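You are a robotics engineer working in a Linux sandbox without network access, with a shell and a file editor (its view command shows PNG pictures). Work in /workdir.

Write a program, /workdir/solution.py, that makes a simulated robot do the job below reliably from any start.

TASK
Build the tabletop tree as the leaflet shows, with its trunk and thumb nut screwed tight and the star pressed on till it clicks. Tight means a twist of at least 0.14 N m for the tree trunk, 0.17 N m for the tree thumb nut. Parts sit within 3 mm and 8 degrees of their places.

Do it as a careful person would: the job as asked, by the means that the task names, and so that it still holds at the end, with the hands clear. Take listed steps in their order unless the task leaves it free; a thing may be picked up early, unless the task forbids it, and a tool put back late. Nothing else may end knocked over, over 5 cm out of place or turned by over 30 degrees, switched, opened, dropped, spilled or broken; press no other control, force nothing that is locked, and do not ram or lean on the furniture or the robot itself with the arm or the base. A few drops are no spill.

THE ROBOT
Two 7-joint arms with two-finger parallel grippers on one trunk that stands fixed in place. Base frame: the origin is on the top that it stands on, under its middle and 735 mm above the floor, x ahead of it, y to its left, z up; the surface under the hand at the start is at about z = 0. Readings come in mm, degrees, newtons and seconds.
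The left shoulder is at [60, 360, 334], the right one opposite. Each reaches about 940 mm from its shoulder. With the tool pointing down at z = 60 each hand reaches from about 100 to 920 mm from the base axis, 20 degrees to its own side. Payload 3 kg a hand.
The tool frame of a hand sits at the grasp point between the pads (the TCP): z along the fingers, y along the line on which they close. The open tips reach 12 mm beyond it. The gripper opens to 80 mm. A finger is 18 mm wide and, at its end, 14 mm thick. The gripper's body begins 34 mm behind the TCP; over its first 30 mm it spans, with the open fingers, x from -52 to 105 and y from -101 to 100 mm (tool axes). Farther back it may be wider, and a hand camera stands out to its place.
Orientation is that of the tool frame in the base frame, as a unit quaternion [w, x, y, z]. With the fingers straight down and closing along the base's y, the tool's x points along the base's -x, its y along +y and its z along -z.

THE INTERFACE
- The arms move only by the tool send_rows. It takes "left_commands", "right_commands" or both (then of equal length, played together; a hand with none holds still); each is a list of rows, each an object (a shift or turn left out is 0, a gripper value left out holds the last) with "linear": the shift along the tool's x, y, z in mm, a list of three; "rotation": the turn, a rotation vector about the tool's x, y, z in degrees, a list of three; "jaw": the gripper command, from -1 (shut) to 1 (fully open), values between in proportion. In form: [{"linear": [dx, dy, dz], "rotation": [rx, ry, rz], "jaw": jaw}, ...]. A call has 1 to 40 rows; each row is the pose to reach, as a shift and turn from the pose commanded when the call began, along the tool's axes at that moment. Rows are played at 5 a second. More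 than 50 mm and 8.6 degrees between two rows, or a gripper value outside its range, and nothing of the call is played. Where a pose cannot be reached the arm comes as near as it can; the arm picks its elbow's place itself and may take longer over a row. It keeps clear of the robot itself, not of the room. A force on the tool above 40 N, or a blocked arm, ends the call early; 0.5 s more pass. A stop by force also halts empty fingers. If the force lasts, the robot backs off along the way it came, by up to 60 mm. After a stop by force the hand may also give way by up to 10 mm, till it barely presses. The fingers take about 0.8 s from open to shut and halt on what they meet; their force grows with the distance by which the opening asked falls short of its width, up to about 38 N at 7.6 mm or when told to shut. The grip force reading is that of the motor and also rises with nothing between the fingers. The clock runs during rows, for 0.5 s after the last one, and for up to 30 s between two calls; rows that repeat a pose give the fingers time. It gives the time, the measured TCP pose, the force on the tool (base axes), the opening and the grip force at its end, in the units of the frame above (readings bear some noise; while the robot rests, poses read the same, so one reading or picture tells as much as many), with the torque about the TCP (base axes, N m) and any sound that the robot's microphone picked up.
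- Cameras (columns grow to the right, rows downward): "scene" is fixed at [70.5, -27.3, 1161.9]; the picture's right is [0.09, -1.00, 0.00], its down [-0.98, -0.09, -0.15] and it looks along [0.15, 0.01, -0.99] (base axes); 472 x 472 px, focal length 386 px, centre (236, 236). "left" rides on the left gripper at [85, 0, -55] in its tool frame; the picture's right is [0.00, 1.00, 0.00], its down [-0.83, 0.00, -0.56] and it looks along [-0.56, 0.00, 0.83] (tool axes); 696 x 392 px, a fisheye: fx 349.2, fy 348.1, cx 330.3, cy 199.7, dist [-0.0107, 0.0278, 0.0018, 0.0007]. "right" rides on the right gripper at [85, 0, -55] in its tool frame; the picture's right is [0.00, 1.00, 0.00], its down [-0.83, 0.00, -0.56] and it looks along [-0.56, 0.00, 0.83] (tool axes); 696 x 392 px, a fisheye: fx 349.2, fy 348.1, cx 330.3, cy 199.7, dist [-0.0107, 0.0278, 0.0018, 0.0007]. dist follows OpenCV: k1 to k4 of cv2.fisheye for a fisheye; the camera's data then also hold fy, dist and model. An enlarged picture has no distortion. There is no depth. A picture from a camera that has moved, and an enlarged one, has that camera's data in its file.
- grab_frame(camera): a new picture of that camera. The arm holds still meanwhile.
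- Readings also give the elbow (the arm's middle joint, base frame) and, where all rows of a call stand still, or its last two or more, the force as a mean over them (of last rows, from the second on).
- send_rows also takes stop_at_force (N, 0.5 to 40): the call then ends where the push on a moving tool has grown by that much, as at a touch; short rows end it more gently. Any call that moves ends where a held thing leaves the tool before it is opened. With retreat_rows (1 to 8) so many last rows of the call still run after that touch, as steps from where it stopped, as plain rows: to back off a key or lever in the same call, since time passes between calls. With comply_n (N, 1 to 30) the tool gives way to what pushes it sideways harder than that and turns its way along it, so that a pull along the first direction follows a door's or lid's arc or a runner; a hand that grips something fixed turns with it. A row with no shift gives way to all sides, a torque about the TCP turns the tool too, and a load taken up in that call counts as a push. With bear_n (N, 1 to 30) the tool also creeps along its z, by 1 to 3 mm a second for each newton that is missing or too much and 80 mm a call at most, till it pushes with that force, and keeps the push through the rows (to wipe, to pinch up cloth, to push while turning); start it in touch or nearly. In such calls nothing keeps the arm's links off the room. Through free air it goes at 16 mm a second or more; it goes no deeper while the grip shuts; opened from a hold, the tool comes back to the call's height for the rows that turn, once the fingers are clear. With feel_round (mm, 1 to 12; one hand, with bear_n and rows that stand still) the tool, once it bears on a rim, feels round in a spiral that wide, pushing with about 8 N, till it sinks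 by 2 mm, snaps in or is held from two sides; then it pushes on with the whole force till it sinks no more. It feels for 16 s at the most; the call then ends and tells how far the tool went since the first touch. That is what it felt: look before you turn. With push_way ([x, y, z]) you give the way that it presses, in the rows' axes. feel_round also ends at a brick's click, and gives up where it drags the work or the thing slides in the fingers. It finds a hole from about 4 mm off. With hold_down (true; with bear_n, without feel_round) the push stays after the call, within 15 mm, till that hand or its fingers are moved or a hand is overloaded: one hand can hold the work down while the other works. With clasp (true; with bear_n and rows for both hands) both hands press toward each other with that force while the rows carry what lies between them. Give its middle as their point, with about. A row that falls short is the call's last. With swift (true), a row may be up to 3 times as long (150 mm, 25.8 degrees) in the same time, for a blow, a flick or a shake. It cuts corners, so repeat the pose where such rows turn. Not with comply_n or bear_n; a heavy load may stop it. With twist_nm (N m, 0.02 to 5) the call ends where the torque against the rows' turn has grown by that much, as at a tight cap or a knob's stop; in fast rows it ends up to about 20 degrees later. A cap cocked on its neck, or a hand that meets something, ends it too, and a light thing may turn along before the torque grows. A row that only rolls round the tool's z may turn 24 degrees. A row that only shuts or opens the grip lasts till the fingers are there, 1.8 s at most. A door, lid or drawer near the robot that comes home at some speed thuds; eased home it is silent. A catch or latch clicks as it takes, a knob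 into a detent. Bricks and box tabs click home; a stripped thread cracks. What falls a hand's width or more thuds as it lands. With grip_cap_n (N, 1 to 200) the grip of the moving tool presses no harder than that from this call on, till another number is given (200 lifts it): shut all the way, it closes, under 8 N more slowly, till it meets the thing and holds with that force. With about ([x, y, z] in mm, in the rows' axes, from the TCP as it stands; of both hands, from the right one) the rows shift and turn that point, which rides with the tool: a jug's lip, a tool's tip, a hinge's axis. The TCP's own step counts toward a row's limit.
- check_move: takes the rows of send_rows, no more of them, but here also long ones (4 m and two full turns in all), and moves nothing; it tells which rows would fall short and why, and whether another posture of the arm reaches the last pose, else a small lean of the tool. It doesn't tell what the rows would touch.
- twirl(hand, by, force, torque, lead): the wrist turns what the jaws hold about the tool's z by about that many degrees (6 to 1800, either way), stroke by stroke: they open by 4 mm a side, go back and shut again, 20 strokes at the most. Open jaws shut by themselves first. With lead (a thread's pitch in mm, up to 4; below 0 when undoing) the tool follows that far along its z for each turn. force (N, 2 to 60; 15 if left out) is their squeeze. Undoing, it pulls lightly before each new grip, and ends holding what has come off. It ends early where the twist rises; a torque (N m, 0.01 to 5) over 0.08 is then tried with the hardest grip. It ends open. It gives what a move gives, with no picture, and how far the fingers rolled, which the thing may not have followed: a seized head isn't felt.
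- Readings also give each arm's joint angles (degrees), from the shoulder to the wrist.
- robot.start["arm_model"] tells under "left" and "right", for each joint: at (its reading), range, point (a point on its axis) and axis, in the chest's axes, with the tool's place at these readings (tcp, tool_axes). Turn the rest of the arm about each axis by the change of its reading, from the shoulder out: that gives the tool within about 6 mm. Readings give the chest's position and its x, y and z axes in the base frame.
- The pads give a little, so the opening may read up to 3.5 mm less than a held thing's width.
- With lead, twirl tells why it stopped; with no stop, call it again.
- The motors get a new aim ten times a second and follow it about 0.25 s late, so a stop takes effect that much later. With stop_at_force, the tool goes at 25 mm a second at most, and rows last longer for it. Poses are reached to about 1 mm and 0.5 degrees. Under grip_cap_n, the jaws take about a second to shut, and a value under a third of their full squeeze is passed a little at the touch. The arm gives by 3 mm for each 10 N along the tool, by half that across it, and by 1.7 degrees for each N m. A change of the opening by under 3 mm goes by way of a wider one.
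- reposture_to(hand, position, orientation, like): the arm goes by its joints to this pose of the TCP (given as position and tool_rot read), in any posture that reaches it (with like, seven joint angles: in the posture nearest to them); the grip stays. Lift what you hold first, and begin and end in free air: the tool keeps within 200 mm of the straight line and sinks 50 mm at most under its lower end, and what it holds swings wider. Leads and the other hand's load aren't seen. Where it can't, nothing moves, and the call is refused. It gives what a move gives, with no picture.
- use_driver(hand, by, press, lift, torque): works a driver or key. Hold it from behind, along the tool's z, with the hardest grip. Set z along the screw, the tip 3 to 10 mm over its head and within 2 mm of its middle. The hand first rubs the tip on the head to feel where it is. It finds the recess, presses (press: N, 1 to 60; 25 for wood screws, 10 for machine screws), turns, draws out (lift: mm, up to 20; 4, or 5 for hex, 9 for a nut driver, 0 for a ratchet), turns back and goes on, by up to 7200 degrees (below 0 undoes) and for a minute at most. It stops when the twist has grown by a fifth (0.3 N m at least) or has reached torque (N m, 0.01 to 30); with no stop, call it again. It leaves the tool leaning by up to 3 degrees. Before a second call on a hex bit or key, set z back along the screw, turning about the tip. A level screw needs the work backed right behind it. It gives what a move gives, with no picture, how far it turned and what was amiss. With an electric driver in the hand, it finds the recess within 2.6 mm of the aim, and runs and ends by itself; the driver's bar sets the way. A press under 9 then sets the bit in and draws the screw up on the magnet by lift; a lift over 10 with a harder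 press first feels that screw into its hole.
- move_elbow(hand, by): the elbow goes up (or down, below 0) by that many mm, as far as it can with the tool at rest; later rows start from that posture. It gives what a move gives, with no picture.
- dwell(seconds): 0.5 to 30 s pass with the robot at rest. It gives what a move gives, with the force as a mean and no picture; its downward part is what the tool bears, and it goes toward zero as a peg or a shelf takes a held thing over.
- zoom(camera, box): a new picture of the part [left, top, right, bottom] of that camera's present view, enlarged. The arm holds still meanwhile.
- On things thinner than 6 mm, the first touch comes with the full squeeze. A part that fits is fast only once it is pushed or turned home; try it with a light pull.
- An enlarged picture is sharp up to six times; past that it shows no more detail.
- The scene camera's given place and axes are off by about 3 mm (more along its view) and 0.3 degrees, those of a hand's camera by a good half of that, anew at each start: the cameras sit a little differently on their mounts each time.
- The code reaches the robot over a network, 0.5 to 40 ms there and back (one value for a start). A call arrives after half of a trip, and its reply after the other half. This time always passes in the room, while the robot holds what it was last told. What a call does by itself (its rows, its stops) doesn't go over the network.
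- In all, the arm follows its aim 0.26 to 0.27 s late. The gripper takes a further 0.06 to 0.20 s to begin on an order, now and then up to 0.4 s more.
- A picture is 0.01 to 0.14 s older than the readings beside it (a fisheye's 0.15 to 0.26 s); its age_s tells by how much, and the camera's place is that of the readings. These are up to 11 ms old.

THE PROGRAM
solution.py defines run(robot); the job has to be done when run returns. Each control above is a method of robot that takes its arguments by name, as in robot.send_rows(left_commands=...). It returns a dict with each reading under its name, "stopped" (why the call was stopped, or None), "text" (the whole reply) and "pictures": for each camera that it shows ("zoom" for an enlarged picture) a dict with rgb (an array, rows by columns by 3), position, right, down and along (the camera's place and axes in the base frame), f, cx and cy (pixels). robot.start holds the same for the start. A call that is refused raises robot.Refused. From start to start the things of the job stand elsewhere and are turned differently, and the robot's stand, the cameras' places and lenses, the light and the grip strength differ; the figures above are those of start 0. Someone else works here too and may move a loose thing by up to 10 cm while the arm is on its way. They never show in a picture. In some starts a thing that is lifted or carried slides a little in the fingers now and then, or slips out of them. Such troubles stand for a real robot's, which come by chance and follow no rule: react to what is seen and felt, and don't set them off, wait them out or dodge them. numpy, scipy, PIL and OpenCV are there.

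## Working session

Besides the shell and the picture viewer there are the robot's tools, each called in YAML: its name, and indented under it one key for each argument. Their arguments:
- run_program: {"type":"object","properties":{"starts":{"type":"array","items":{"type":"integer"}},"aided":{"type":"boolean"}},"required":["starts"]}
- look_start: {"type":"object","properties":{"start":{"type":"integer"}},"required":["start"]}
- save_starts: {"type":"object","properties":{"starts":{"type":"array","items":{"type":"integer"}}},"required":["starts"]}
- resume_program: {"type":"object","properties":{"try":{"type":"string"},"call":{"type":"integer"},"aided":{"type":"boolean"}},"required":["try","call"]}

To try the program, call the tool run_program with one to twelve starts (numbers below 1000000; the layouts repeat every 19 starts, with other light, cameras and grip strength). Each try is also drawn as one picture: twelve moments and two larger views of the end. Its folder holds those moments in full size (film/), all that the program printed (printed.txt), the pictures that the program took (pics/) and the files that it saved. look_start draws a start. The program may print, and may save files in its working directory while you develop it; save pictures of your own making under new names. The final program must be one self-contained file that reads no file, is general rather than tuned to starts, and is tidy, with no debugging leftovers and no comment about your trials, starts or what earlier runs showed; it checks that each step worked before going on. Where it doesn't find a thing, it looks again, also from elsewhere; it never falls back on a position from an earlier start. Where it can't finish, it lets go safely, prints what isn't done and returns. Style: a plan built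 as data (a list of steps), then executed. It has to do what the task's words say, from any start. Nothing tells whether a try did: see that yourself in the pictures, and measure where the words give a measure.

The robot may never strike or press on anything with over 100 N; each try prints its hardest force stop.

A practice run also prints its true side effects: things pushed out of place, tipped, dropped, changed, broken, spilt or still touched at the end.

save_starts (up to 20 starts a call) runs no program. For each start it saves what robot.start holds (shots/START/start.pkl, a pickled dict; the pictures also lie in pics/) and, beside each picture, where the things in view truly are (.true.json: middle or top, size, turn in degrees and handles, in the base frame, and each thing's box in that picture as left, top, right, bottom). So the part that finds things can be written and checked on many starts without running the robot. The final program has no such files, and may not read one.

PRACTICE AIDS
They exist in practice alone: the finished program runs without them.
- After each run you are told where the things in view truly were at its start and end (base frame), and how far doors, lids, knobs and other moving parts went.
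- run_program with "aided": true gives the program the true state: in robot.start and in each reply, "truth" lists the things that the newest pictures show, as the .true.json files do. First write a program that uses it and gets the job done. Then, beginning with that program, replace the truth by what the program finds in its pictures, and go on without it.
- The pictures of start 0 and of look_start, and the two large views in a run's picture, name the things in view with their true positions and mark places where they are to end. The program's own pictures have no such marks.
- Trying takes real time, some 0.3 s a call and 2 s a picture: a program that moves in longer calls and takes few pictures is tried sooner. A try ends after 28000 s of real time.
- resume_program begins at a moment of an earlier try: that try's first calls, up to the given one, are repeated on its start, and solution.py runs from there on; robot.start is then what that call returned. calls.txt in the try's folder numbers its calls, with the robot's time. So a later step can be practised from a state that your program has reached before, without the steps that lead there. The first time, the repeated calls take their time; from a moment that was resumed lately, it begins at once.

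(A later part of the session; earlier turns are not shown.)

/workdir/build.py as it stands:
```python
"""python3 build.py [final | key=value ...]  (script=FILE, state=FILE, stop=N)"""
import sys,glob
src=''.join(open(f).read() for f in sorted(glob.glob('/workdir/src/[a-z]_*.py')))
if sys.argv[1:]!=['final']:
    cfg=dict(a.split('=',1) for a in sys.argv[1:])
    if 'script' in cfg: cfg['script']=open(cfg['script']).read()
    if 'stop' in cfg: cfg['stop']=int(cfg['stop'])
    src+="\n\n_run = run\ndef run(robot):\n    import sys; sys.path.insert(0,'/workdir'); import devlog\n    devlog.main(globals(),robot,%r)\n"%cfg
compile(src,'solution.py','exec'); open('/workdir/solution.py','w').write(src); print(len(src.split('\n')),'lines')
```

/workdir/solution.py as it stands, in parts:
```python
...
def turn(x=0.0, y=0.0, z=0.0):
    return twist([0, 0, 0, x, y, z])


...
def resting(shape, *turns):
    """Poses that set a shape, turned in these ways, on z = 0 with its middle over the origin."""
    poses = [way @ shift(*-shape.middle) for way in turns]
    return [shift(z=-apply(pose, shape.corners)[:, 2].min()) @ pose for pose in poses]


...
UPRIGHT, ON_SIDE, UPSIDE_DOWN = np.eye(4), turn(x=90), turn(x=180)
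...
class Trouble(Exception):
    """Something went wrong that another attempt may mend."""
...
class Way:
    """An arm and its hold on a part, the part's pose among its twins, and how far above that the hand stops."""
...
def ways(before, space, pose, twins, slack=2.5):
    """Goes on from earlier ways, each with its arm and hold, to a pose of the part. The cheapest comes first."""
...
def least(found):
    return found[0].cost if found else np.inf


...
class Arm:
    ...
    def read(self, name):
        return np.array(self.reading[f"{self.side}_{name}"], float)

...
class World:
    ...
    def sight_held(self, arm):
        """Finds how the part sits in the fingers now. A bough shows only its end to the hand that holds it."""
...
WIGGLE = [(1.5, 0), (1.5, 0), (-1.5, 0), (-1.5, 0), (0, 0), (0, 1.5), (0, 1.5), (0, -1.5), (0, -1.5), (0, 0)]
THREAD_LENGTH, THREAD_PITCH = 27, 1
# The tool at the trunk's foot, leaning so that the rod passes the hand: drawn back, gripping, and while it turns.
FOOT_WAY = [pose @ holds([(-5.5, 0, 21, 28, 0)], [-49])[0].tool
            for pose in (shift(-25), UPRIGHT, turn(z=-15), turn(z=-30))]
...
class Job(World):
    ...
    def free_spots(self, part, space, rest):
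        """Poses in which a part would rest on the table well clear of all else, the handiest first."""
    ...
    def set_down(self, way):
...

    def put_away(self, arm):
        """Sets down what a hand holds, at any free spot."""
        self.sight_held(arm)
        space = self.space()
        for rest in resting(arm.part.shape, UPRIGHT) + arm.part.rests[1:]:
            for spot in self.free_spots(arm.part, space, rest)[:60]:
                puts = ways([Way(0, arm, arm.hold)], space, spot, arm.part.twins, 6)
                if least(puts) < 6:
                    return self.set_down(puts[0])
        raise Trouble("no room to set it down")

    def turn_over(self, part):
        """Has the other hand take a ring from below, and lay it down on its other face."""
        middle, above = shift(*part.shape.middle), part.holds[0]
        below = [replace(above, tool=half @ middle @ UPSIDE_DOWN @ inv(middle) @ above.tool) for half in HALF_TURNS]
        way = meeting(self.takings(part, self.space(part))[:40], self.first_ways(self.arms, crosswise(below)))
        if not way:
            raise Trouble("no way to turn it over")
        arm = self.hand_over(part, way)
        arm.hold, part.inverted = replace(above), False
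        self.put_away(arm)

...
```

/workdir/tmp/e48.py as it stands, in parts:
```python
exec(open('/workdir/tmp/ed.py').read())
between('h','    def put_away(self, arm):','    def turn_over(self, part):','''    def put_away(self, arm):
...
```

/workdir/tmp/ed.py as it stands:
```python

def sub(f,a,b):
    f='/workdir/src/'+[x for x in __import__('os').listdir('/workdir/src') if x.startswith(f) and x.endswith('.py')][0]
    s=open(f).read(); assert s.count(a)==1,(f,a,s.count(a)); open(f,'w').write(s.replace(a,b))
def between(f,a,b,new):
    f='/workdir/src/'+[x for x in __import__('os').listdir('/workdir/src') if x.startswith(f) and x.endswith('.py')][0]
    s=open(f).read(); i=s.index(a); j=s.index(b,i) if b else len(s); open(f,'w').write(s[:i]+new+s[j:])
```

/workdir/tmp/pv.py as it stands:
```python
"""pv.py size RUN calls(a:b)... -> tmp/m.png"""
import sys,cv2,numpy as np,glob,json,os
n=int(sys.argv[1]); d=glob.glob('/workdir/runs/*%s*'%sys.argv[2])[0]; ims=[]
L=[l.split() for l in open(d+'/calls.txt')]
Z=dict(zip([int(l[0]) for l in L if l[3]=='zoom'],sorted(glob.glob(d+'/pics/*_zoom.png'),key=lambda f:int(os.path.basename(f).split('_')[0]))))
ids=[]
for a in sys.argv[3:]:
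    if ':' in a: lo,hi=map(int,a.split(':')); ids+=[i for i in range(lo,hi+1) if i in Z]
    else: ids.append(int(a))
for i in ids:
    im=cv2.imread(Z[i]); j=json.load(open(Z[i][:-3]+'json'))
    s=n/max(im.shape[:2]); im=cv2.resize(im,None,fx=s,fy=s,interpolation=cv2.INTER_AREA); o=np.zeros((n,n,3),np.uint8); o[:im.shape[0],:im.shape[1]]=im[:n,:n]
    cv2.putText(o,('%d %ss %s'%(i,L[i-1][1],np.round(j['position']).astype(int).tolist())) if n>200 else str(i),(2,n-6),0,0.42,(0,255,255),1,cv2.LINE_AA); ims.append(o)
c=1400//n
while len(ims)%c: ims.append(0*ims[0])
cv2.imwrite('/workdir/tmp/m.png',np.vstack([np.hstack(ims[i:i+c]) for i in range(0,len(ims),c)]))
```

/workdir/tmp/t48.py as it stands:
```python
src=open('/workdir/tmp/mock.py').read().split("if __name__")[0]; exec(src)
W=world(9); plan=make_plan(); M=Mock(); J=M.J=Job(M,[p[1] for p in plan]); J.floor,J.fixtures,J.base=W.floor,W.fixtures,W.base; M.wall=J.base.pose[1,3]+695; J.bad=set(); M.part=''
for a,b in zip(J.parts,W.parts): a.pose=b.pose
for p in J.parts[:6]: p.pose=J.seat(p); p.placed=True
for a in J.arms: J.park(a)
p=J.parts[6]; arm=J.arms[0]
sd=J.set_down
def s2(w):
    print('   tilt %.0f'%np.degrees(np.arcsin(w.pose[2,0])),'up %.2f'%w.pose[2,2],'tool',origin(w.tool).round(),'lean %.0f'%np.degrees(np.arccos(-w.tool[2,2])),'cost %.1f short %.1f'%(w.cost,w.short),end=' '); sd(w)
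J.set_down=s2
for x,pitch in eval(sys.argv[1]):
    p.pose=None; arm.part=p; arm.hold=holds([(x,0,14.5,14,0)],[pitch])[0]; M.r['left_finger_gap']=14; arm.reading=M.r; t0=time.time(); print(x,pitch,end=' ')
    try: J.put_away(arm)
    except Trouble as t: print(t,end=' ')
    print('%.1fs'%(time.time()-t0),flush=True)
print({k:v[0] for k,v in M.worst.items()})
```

View /workdir/tmp/m.png

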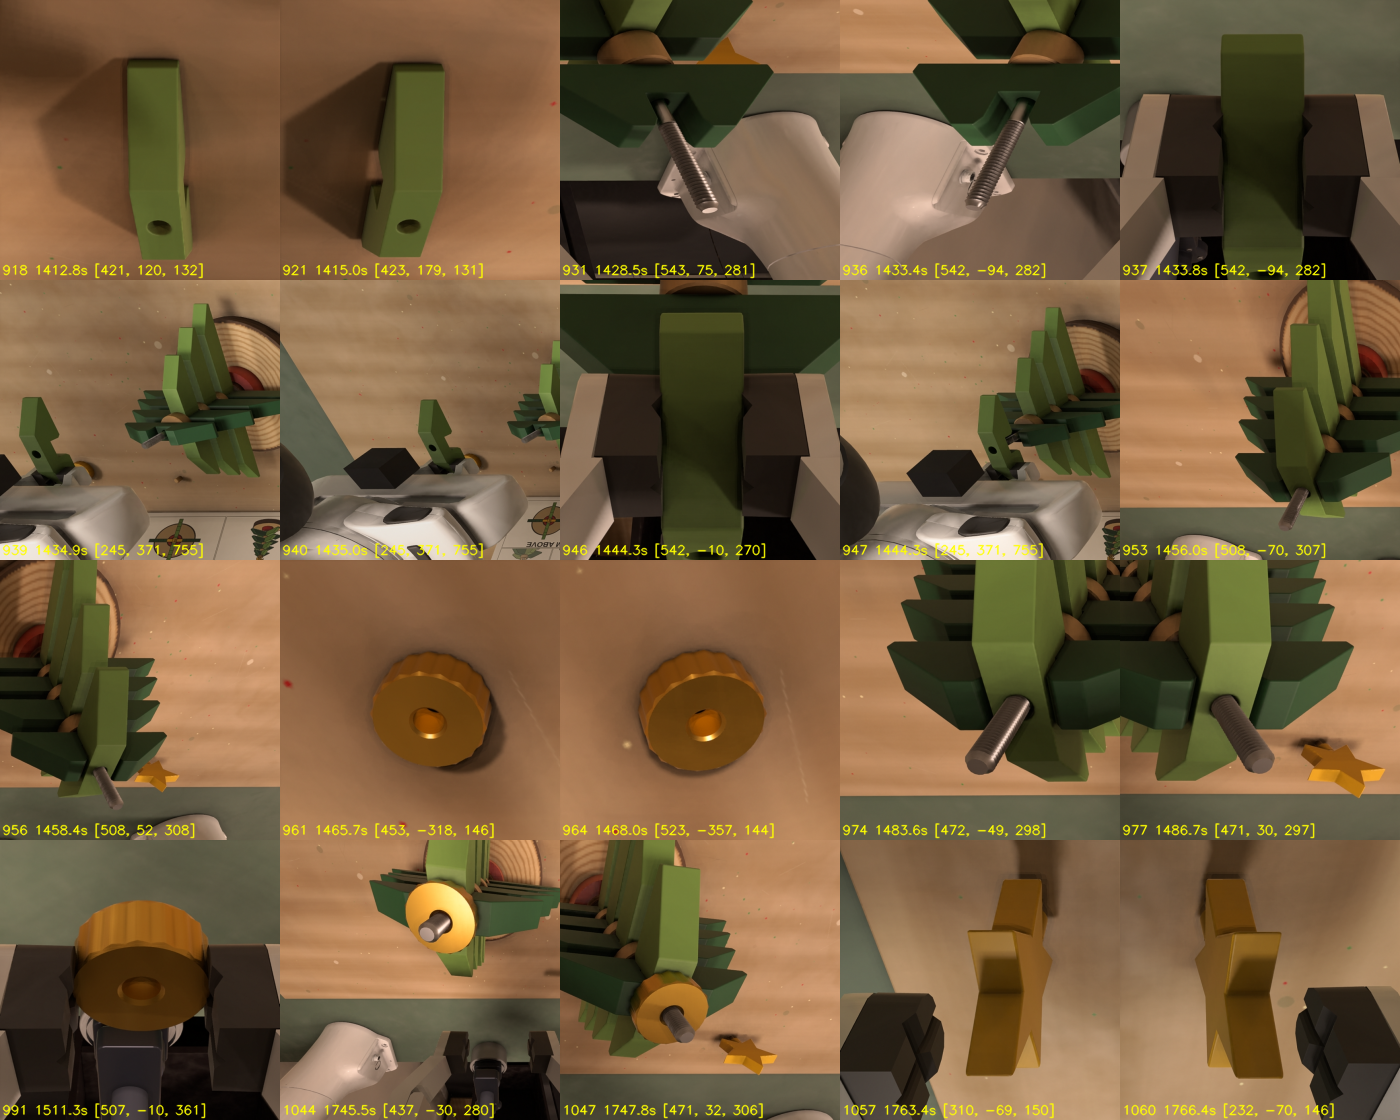

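```bash
cd /workdir; cat > tmp/e49.py <<'EOF'
exec(open('/workdir/tmp/ed.py').read())
between('h','    def put_away(self, arm):','    def turn_over(self, part):','''    def set_aside(self, arm, rests):
        """Sets down what a hand holds, in the first of some rests that has room. Tells whether one had."""
        space = self.space()
        for rest in rests:
            for spot in self.free_spots(arm.part, space, rest)[:60]:
                puts = ways([Way(0, arm, arm.hold)], space, spot, arm.part.twins, 6)
                if least(puts) < 6:
                    self.set_down(puts[0])
                    return True
        return False

    def put_away(self, arm):
        """Sets down what a hand holds at any free spot, one end first if it has pivoted too far to be set level."""
        self.sight_held(arm)
        part = arm.part
        if not self.set_aside(arm, resting(part.shape, UPRIGHT) + part.rests[1:]):
            if not self.set_aside(arm, resting(part.shape, *SLANTS)):
                raise Trouble("no room to set it down")
            part.pose = None
            raise Trouble(f"the {part.name} was set down one end first")

''')
sub('h','THREAD_LENGTH, THREAD_PITCH = 27, 1\n','THREAD_LENGTH, THREAD_PITCH = 27, 1\nSLANTS = [turn(y=side * tilt) for tilt in (10, 20, 30, 45, 60, 90) for side in (-1, 1)]\n')
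EOF
python3 tmp/e49.py; timeout 60 python3 tmp/t48.py "[(-45,-10),(-45,-60),(39,80)]"; python3 build.py final; python3 tmp/unused.py; awk 'length>120{print FILENAME": "FNR}' solution.py; diff tmp/final_029.py solution.py | head -50; cp solution.py tmp/final_030.py
```

```text
-45 -10    tilt 0 up 1.00 tool [290.  70.  26.] lean 10 cost 1.2 short 0.0 0.7s
-45 -60    tilt -20 up 0.94 tool [366. 101.  66.] lean 40 cost 0.2 short 0.0 the long pale bough was set down one end first 2.1s
39 80    tilt 20 up 0.94 tool [362.  97.  64.] lean 60 cost 0.1 short 0.0 the long pale bough was set down one end first 2.0s
{'limit': -7, 'q6': 12, 'wall': 109, '-sink': 0, '-bow': -41, '-air': 0, '-hit': 0, 'arms': 472, '-miss': -8}
2181 lines
unused def run
unused local locate view
undefined set()
1580a1581
> SLANTS = [turn(y=side * tilt) for tilt in (10, 20, 30, 45, 60, 90) for side in (-1, 1)]
1825,1827c1826,1827
<     def put_away(self, arm):
<         """Sets down what a hand holds, at any free spot."""
<         self.sight_held(arm)
---
>     def set_aside(self, arm, rests):
>         """Sets down what a hand holds, in the first of some rests that has room. Tells whether one had."""
1829c1829
<         for rest in resting(arm.part.shape, UPRIGHT) + arm.part.rests[1:]:
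---
>         for rest in rests:
1833,1834c1833,1845
<                     return self.set_down(puts[0])
<         raise Trouble("no room to set it down")
---
>                     self.set_down(puts[0])
>                     return True
>         return False
> 
>     def put_away(self, arm):
>         """Sets down what a hand holds at any free spot, one end first if it has pivoted too far to be set level."""
>         self.sight_held(arm)
>         part = arm.part
>         if not self.set_aside(arm, resting(part.shape, UPRIGHT) + part.rests[1:]):
>             if not self.set_aside(arm, resting(part.shape, *SLANTS)):
>                 raise Trouble("no room to set it down")
>             part.pose = None
>             raise Trouble(f"the {part.name} was set down one end first")
```

run_program:
  starts: [313,316,317,318]

```text
start 313: the program ran to its end; ended at 1799 s after 1039 calls; force stops 0; side effects: none; picture: runs/030_start313/film.png
truly, at the start (base frame, mm): tree collar middle [478.0, 161.0, 19.0], turned -18.0 degrees; longest dark bough middle [216.0, -20.0, 22.0], turned -178.0 degrees; longest pale bough middle [391.0, -357.0, 22.0], turned -154.0 degrees; wooden bead middle [233.0, 69.0, 16.0], turned -52.0 degrees; long dark bough middle [350.0, 84.0, 22.0], turned -103.0 degrees; long pale bough middle [181.0, -260.0, 19.0], turned 49.0 degrees; wooden bead middle [550.0, 78.0, 16.0], turned -64.0 degrees; short dark bough middle [567.0, 224.0, 22.0], turned -69.0 degrees; short pale bough middle [564.0, -438.0, 22.0], turned -35.0 degrees; wooden bead middle [400.0, -245.0, 16.0], turned -68.0 degrees; shortest dark bough middle [463.0, 237.0, 22.0], turned 147.0 degrees; shortest pale bough middle [311.0, -232.0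, 22.0], turned 88.0 degrees; tree trunk middle [540.0, -240.0, 108.0], turned -90.0 degrees; tree thumb nut middle [212.0, -122.0, 14.0], turned 18.0 degrees; tree star middle [270.0, -290.0, 45.0], turned -90.0 degrees; leaflet middle [684.0, -110.0, 142.0], turned -90.0 degrees
truly, at the end (base frame, mm): tree collar middle [420.0, -108.0, 45.0], turned -19.0 degrees; longest dark bough middle [421.0, -108.0, 76.0], turned -90.0 degrees; longest pale bough middle [421.0, -108.0, 76.0], turned 180.0 degrees; wooden bead middle [422.0, -108.0, 176.0], turned -172.0 degrees; long dark bough middle [421.0, -109.0, 116.0], turned -91.0 degrees; long pale bough middle [421.0, -109.0, 116.0], turned 0.0 degrees; wooden bead middle [422.0, -109.0, 136.0], turned -92.0 degrees; short dark bough middle [422.0, -109.0, 156.0], turned -91.0 degrees; short pale bough middle [422.0, -109.0, 156.0], turned -1.0 degrees; wooden bead middle [422.0, -109.0, 96.0], turned -48.0 degrees; shortest dark bough middle [421.0, -108.0, 196.0], turned 88.0 degrees; shortest pale bough middle [421.0, -108.0, 196.0], turned -2.0 degrees; tree trunk middle [421.0, -108.0, 134.0], turned 14.0 degrees; tree thumb nut middle [421.0, -108.0, 214.0], turned 96.0 degrees; tree star middle [421.0, -108.0, 250.0], turned -90.0 degrees
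trunk: the shortest pale bough has left the fingers
long pale bough: it sits badly in the fingers
long pale bough: the long pale bough was set down one end first
The tree is built.

start 316: the program ran to its end; ended at 1562 s after 868 calls; force stops 0; side effects: none; picture: runs/030_start316/film.png
truly, at the start (base frame, mm): tree collar middle [223.0, 186.0, 19.0], turned 44.0 degrees; longest dark bough middle [465.0, 370.0, 22.0], turned -115.0 degrees; longest pale bough middle [460.0, -225.0, 22.0], turned -90.0 degrees; wooden bead middle [458.0, 195.0, 16.0], turned 153.0 degrees; long dark bough middle [235.0, 59.0, 22.0], turned -174.0 degrees; long pale bough middle [340.0, -225.0, 22.0], turned -90.0 degrees; wooden bead middle [570.0, 299.0, 16.0], turned 152.0 degrees; short dark bough middle [311.0, 369.0, 22.0], turned 63.0 degrees; short pale bough middle [193.0, -55.0, 19.0], turned 59.0 degrees; wooden bead middle [290.0, -73.0, 16.0], turned 128.0 degrees; shortest dark bough middle [354.0, 242.0, 22.0], turned 109.0 degrees; shortest pale bough middle [279.0, -252.0, 22.0], turned -25.0 degrees; tree trunk middle [540.0, -90.0, 108.0], turned -90.0 degrees; tree thumb nut middle [398.0, -111.0, 14.0], turned -9.0 degrees; tree star middle [270.0, -140.0, 45.0], turned -90.0 degrees; leaflet middle [684.0, 40.0, 142.0], turned -90.0 degrees
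truly, at the end (base frame, mm): tree collar middle [421.0, 40.0, 45.0], turned -14.0 degrees; longest dark bough middle [421.0, 40.0, 76.0], turned -92.0 degrees; longest pale bough middle [421.0, 40.0, 76.0], turned -2.0 degrees; wooden bead middle [422.0, 39.0, 136.0], turned -48.0 degrees; long dark bough middle [421.0, 40.0, 116.0], turned -92.0 degrees; long pale bough middle [421.0, 39.0, 116.0], turned -2.0 degrees; wooden bead middle [421.0, 39.0, 96.0], turned -39.0 degrees; short dark bough middle [421.0, 40.0, 156.0], turned 88.0 degrees; short pale bough middle [421.0, 40.0, 156.0], turned -2.0 degrees; wooden bead middle [421.0, 40.0, 176.0], turned 9.0 degrees; shortest dark bough middle [422.0, 40.0, 196.0], turned 87.0 degrees; shortest pale bough middle [422.0, 40.0, 196.0], turned 177.0 degrees; tree trunk middle [421.0, 39.0, 134.0], turned 16.0 degrees; tree thumb nut middle [421.0, 39.0, 214.0], turned -84.0 degrees; tree star middle [421.0, 39.0, 250.0], turned -90.0 degrees
The tree is built.

start 317: the program ran to its end; ended at 1226 s after 556 calls; force stops 3, the hardest at 44 N; side effects: none; picture: runs/030_start317/film.png
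truly, at the start (base frame, mm): tree collar middle [540.0, 70.0, 19.0], turned -90.0 degrees; longest dark bough middle [363.0, 276.0, 22.0], turned 179.0 degrees; longest pale bough middle [451.0, -357.0, 22.0], turned -112.0 degrees; wooden bead middle [345.0, 55.0, 16.0], turned -109.0 degrees; long dark bough middle [276.0, 153.0, 22.0], turned 90.0 degrees; long pale bough middle [548.0, -300.0, 22.0], turned -95.0 degrees; wooden bead middle [436.0, 86.0, 16.0], turned 54.0 degrees; short dark bough middle [539.0, 241.0, 22.0], turned 155.0 degrees; short pale bough middle [305.0, -389.0, 22.0], turned -146.0 degrees; wooden bead middle [163.0, -214.0, 7.0], turned 146.0 degrees; shortest dark bough middle [266.0, -70.0, 22.0], turned -34.0 degrees; shortest pale bough middle [370.0, -195.0, 22.0], turned 138.0 degrees; tree trunk middle [540.0, -190.0, 108.0], turned -90.0 degrees; tree thumb nut middle [214.0, 68.0, 14.0], turned 37.0 degrees; tree star middle [270.0, -240.0, 45.0], turned -90.0 degrees; leaflet middle [684.0, -60.0, 142.0], turned -90.0 degrees
truly, at the end (base frame, mm): tree collar middle [540.0, 70.0, 19.0], turned -90.0 degrees; longest dark bough middle [363.0, 276.0, 22.0], turned 179.0 degrees; longest pale bough middle [451.0, -357.0, 22.0], turned -112.0 degrees; wooden bead middle [345.0, 55.0, 16.0], turned -109.0 degrees; long dark bough middle [276.0, 153.0, 22.0], turned 90.0 degrees; long pale bough middle [548.0, -300.0, 22.0], turned -95.0 degrees; wooden bead middle [436.0, 86.0, 16.0], turned 54.0 degrees; short dark bough middle [539.0, 241.0, 22.0], turned 155.0 degrees; short pale bough middle [305.0, -389.0, 22.0], turned -146.0 degrees; wooden bead middle [163.0, -214.0, 7.0], turned 146.0 degrees; shortest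 dark bough middle [266.0, -70.0, 22.0], turned -34.0 degrees; shortest pale bough middle [370.0, -195.0, 22.0], turned 138.0 degrees; tree trunk middle [427.0, -64.0, 134.0], turned 24.0 degrees; tree thumb nut middle [214.0, 68.0, 14.0], turned 37.0 degrees; tree star middle [270.0, -240.0, 45.0], turned -90.0 degrees
trunk: it does not get tight
trunk: the right arm was stopped: stopped in row 2 (right hand): the force on the tool passed its limit at 40 N (the readings are from after the stop); the commanded pose is now the measured one
trunk: the right hand fell short
trunk: the left arm was stopped: stopped in row 2 (left hand): the force on the tool passed its limit at 44 N (the readings are from after the stop); the commanded pose is now the measured one
trunk: the left arm was stopped: stopped in row 2 (left hand): the force on the tool passed its limit at 40 N (the readings are from after the stop); the commanded pose is now the measured one
Not done: trunk, collar, longest dark bough, longest pale bough, bead, long dark bough, long pale bough, bead, short dark bough, short pale bough, bead, shortest dark bough, shortest pale bough, thumb nut, star

start 318: the program ran to its end; ended at 1649 s after 948 calls; force stops 0; side effects: none; picture: runs/030_start318/film.png
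truly, at the start (base frame, mm): tree collar middle [431.0, 198.0, 19.0], turned 17.0 degrees; longest dark bough middle [382.0, 372.0, 22.0], turned -113.0 degrees; longest pale bough middle [560.0, -230.0, 22.0], turned -169.0 degrees; wooden bead middle [189.0, -76.0, 16.0], turned -72.0 degrees; long dark bough middle [170.0, 85.0, 22.0], turned 157.0 degrees; long pale bough middle [165.0, -230.0, 21.0], turned 12.0 degrees; wooden bead middle [126.0, 177.0, 7.0], turned -25.0 degrees; short dark bough middle [315.0, 183.0, 22.0], turned 4.0 degrees; short pale bough middle [392.0, -146.0, 22.0], turned -47.0 degrees; wooden bead middle [496.0, -46.0, 16.0], turned -118.0 degrees; shortest dark bough middle [498.0, 308.0, 22.0], turned 38.0 degrees; shortest pale bough middle [530.0, -305.0, 22.0], turned -33.0 degrees; tree trunk middle [490.0, -90.0, 108.0], turned -90.0 degrees; tree thumb nut middle [190.0, 285.0, 14.0], turned 53.0 degrees; tree star middle [220.0, -140.0, 45.0], turned -90.0 degrees; leaflet middle [634.0, 40.0, 142.0], turned -90.0 degrees
truly, at the end (base frame, mm): tree collar middle [372.0, 39.0, 45.0], turned -112.0 degrees; longest dark bough middle [370.0, 40.0, 76.0], turned -90.0 degrees; longest pale bough middle [370.0, 41.0, 76.0], turned 0.0 degrees; wooden bead middle [371.0, 40.0, 136.0], turned -27.0 degrees; long dark bough middle [371.0, 39.0, 116.0], turned -90.0 degrees; long pale bough middle [371.0, 39.0, 116.0], turned 0.0 degrees; wooden bead middle [371.0, 40.0, 96.0], turned 135.0 degrees; short dark bough middle [371.0, 40.0, 156.0], turned -91.0 degrees; short pale bough middle [371.0, 40.0, 156.0], turned 180.0 degrees; wooden bead middle [370.0, 40.0, 176.0], turned -25.0 degrees; shortest dark bough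 middle [370.0, 40.0, 196.0], turned 89.0 degrees; shortest pale bough middle [370.0, 40.0, 196.0], turned -1.0 degrees; tree trunk middle [371.0, 40.0, 134.0], turned 15.0 degrees; tree thumb nut middle [371.0, 40.0, 214.0], turned 66.0 degrees; tree star middle [371.0, 40.0, 250.0], turned -90.0 degrees
The tree is built.
```

```bash
cd /workdir; cmp solution.py tmp/final_030.py && echo same; d=runs/030_start317; grep -c twirl $d/calls.txt; grep twirl $d/calls.txt | tr '\n' ';'; python3 tmp/pv.py 200 030_start317 40:330
```

```text
same
16
71 112.4 s twirl;75 137.6 s twirl;79 163.2 s twirl;83 188.8 s twirl;87 214.8 s twirl;221 465.2 s twirl;225 490.9 s twirl;359 743.9 s twirl;363 769.3 s twirl;367 795.3 s twirl;371 821.0 s twirl;442 956.3 s twirl;446 982.4 s twirl;450 1008.3 s twirl;526 1148.3 s twirl;530 1174.2 s twirl;
```

View /workdir/runs/030_start317/film.png

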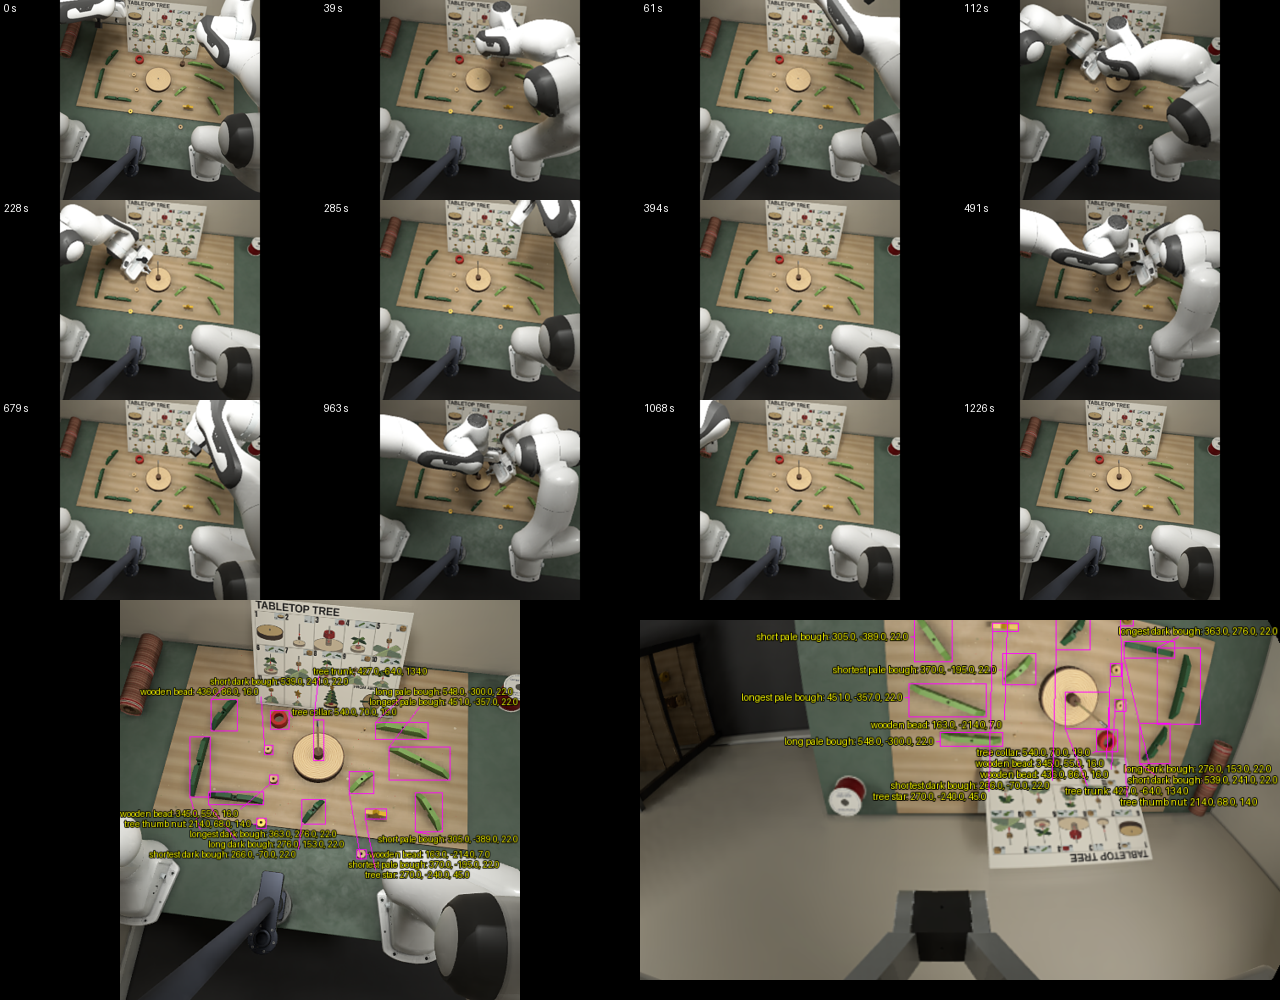

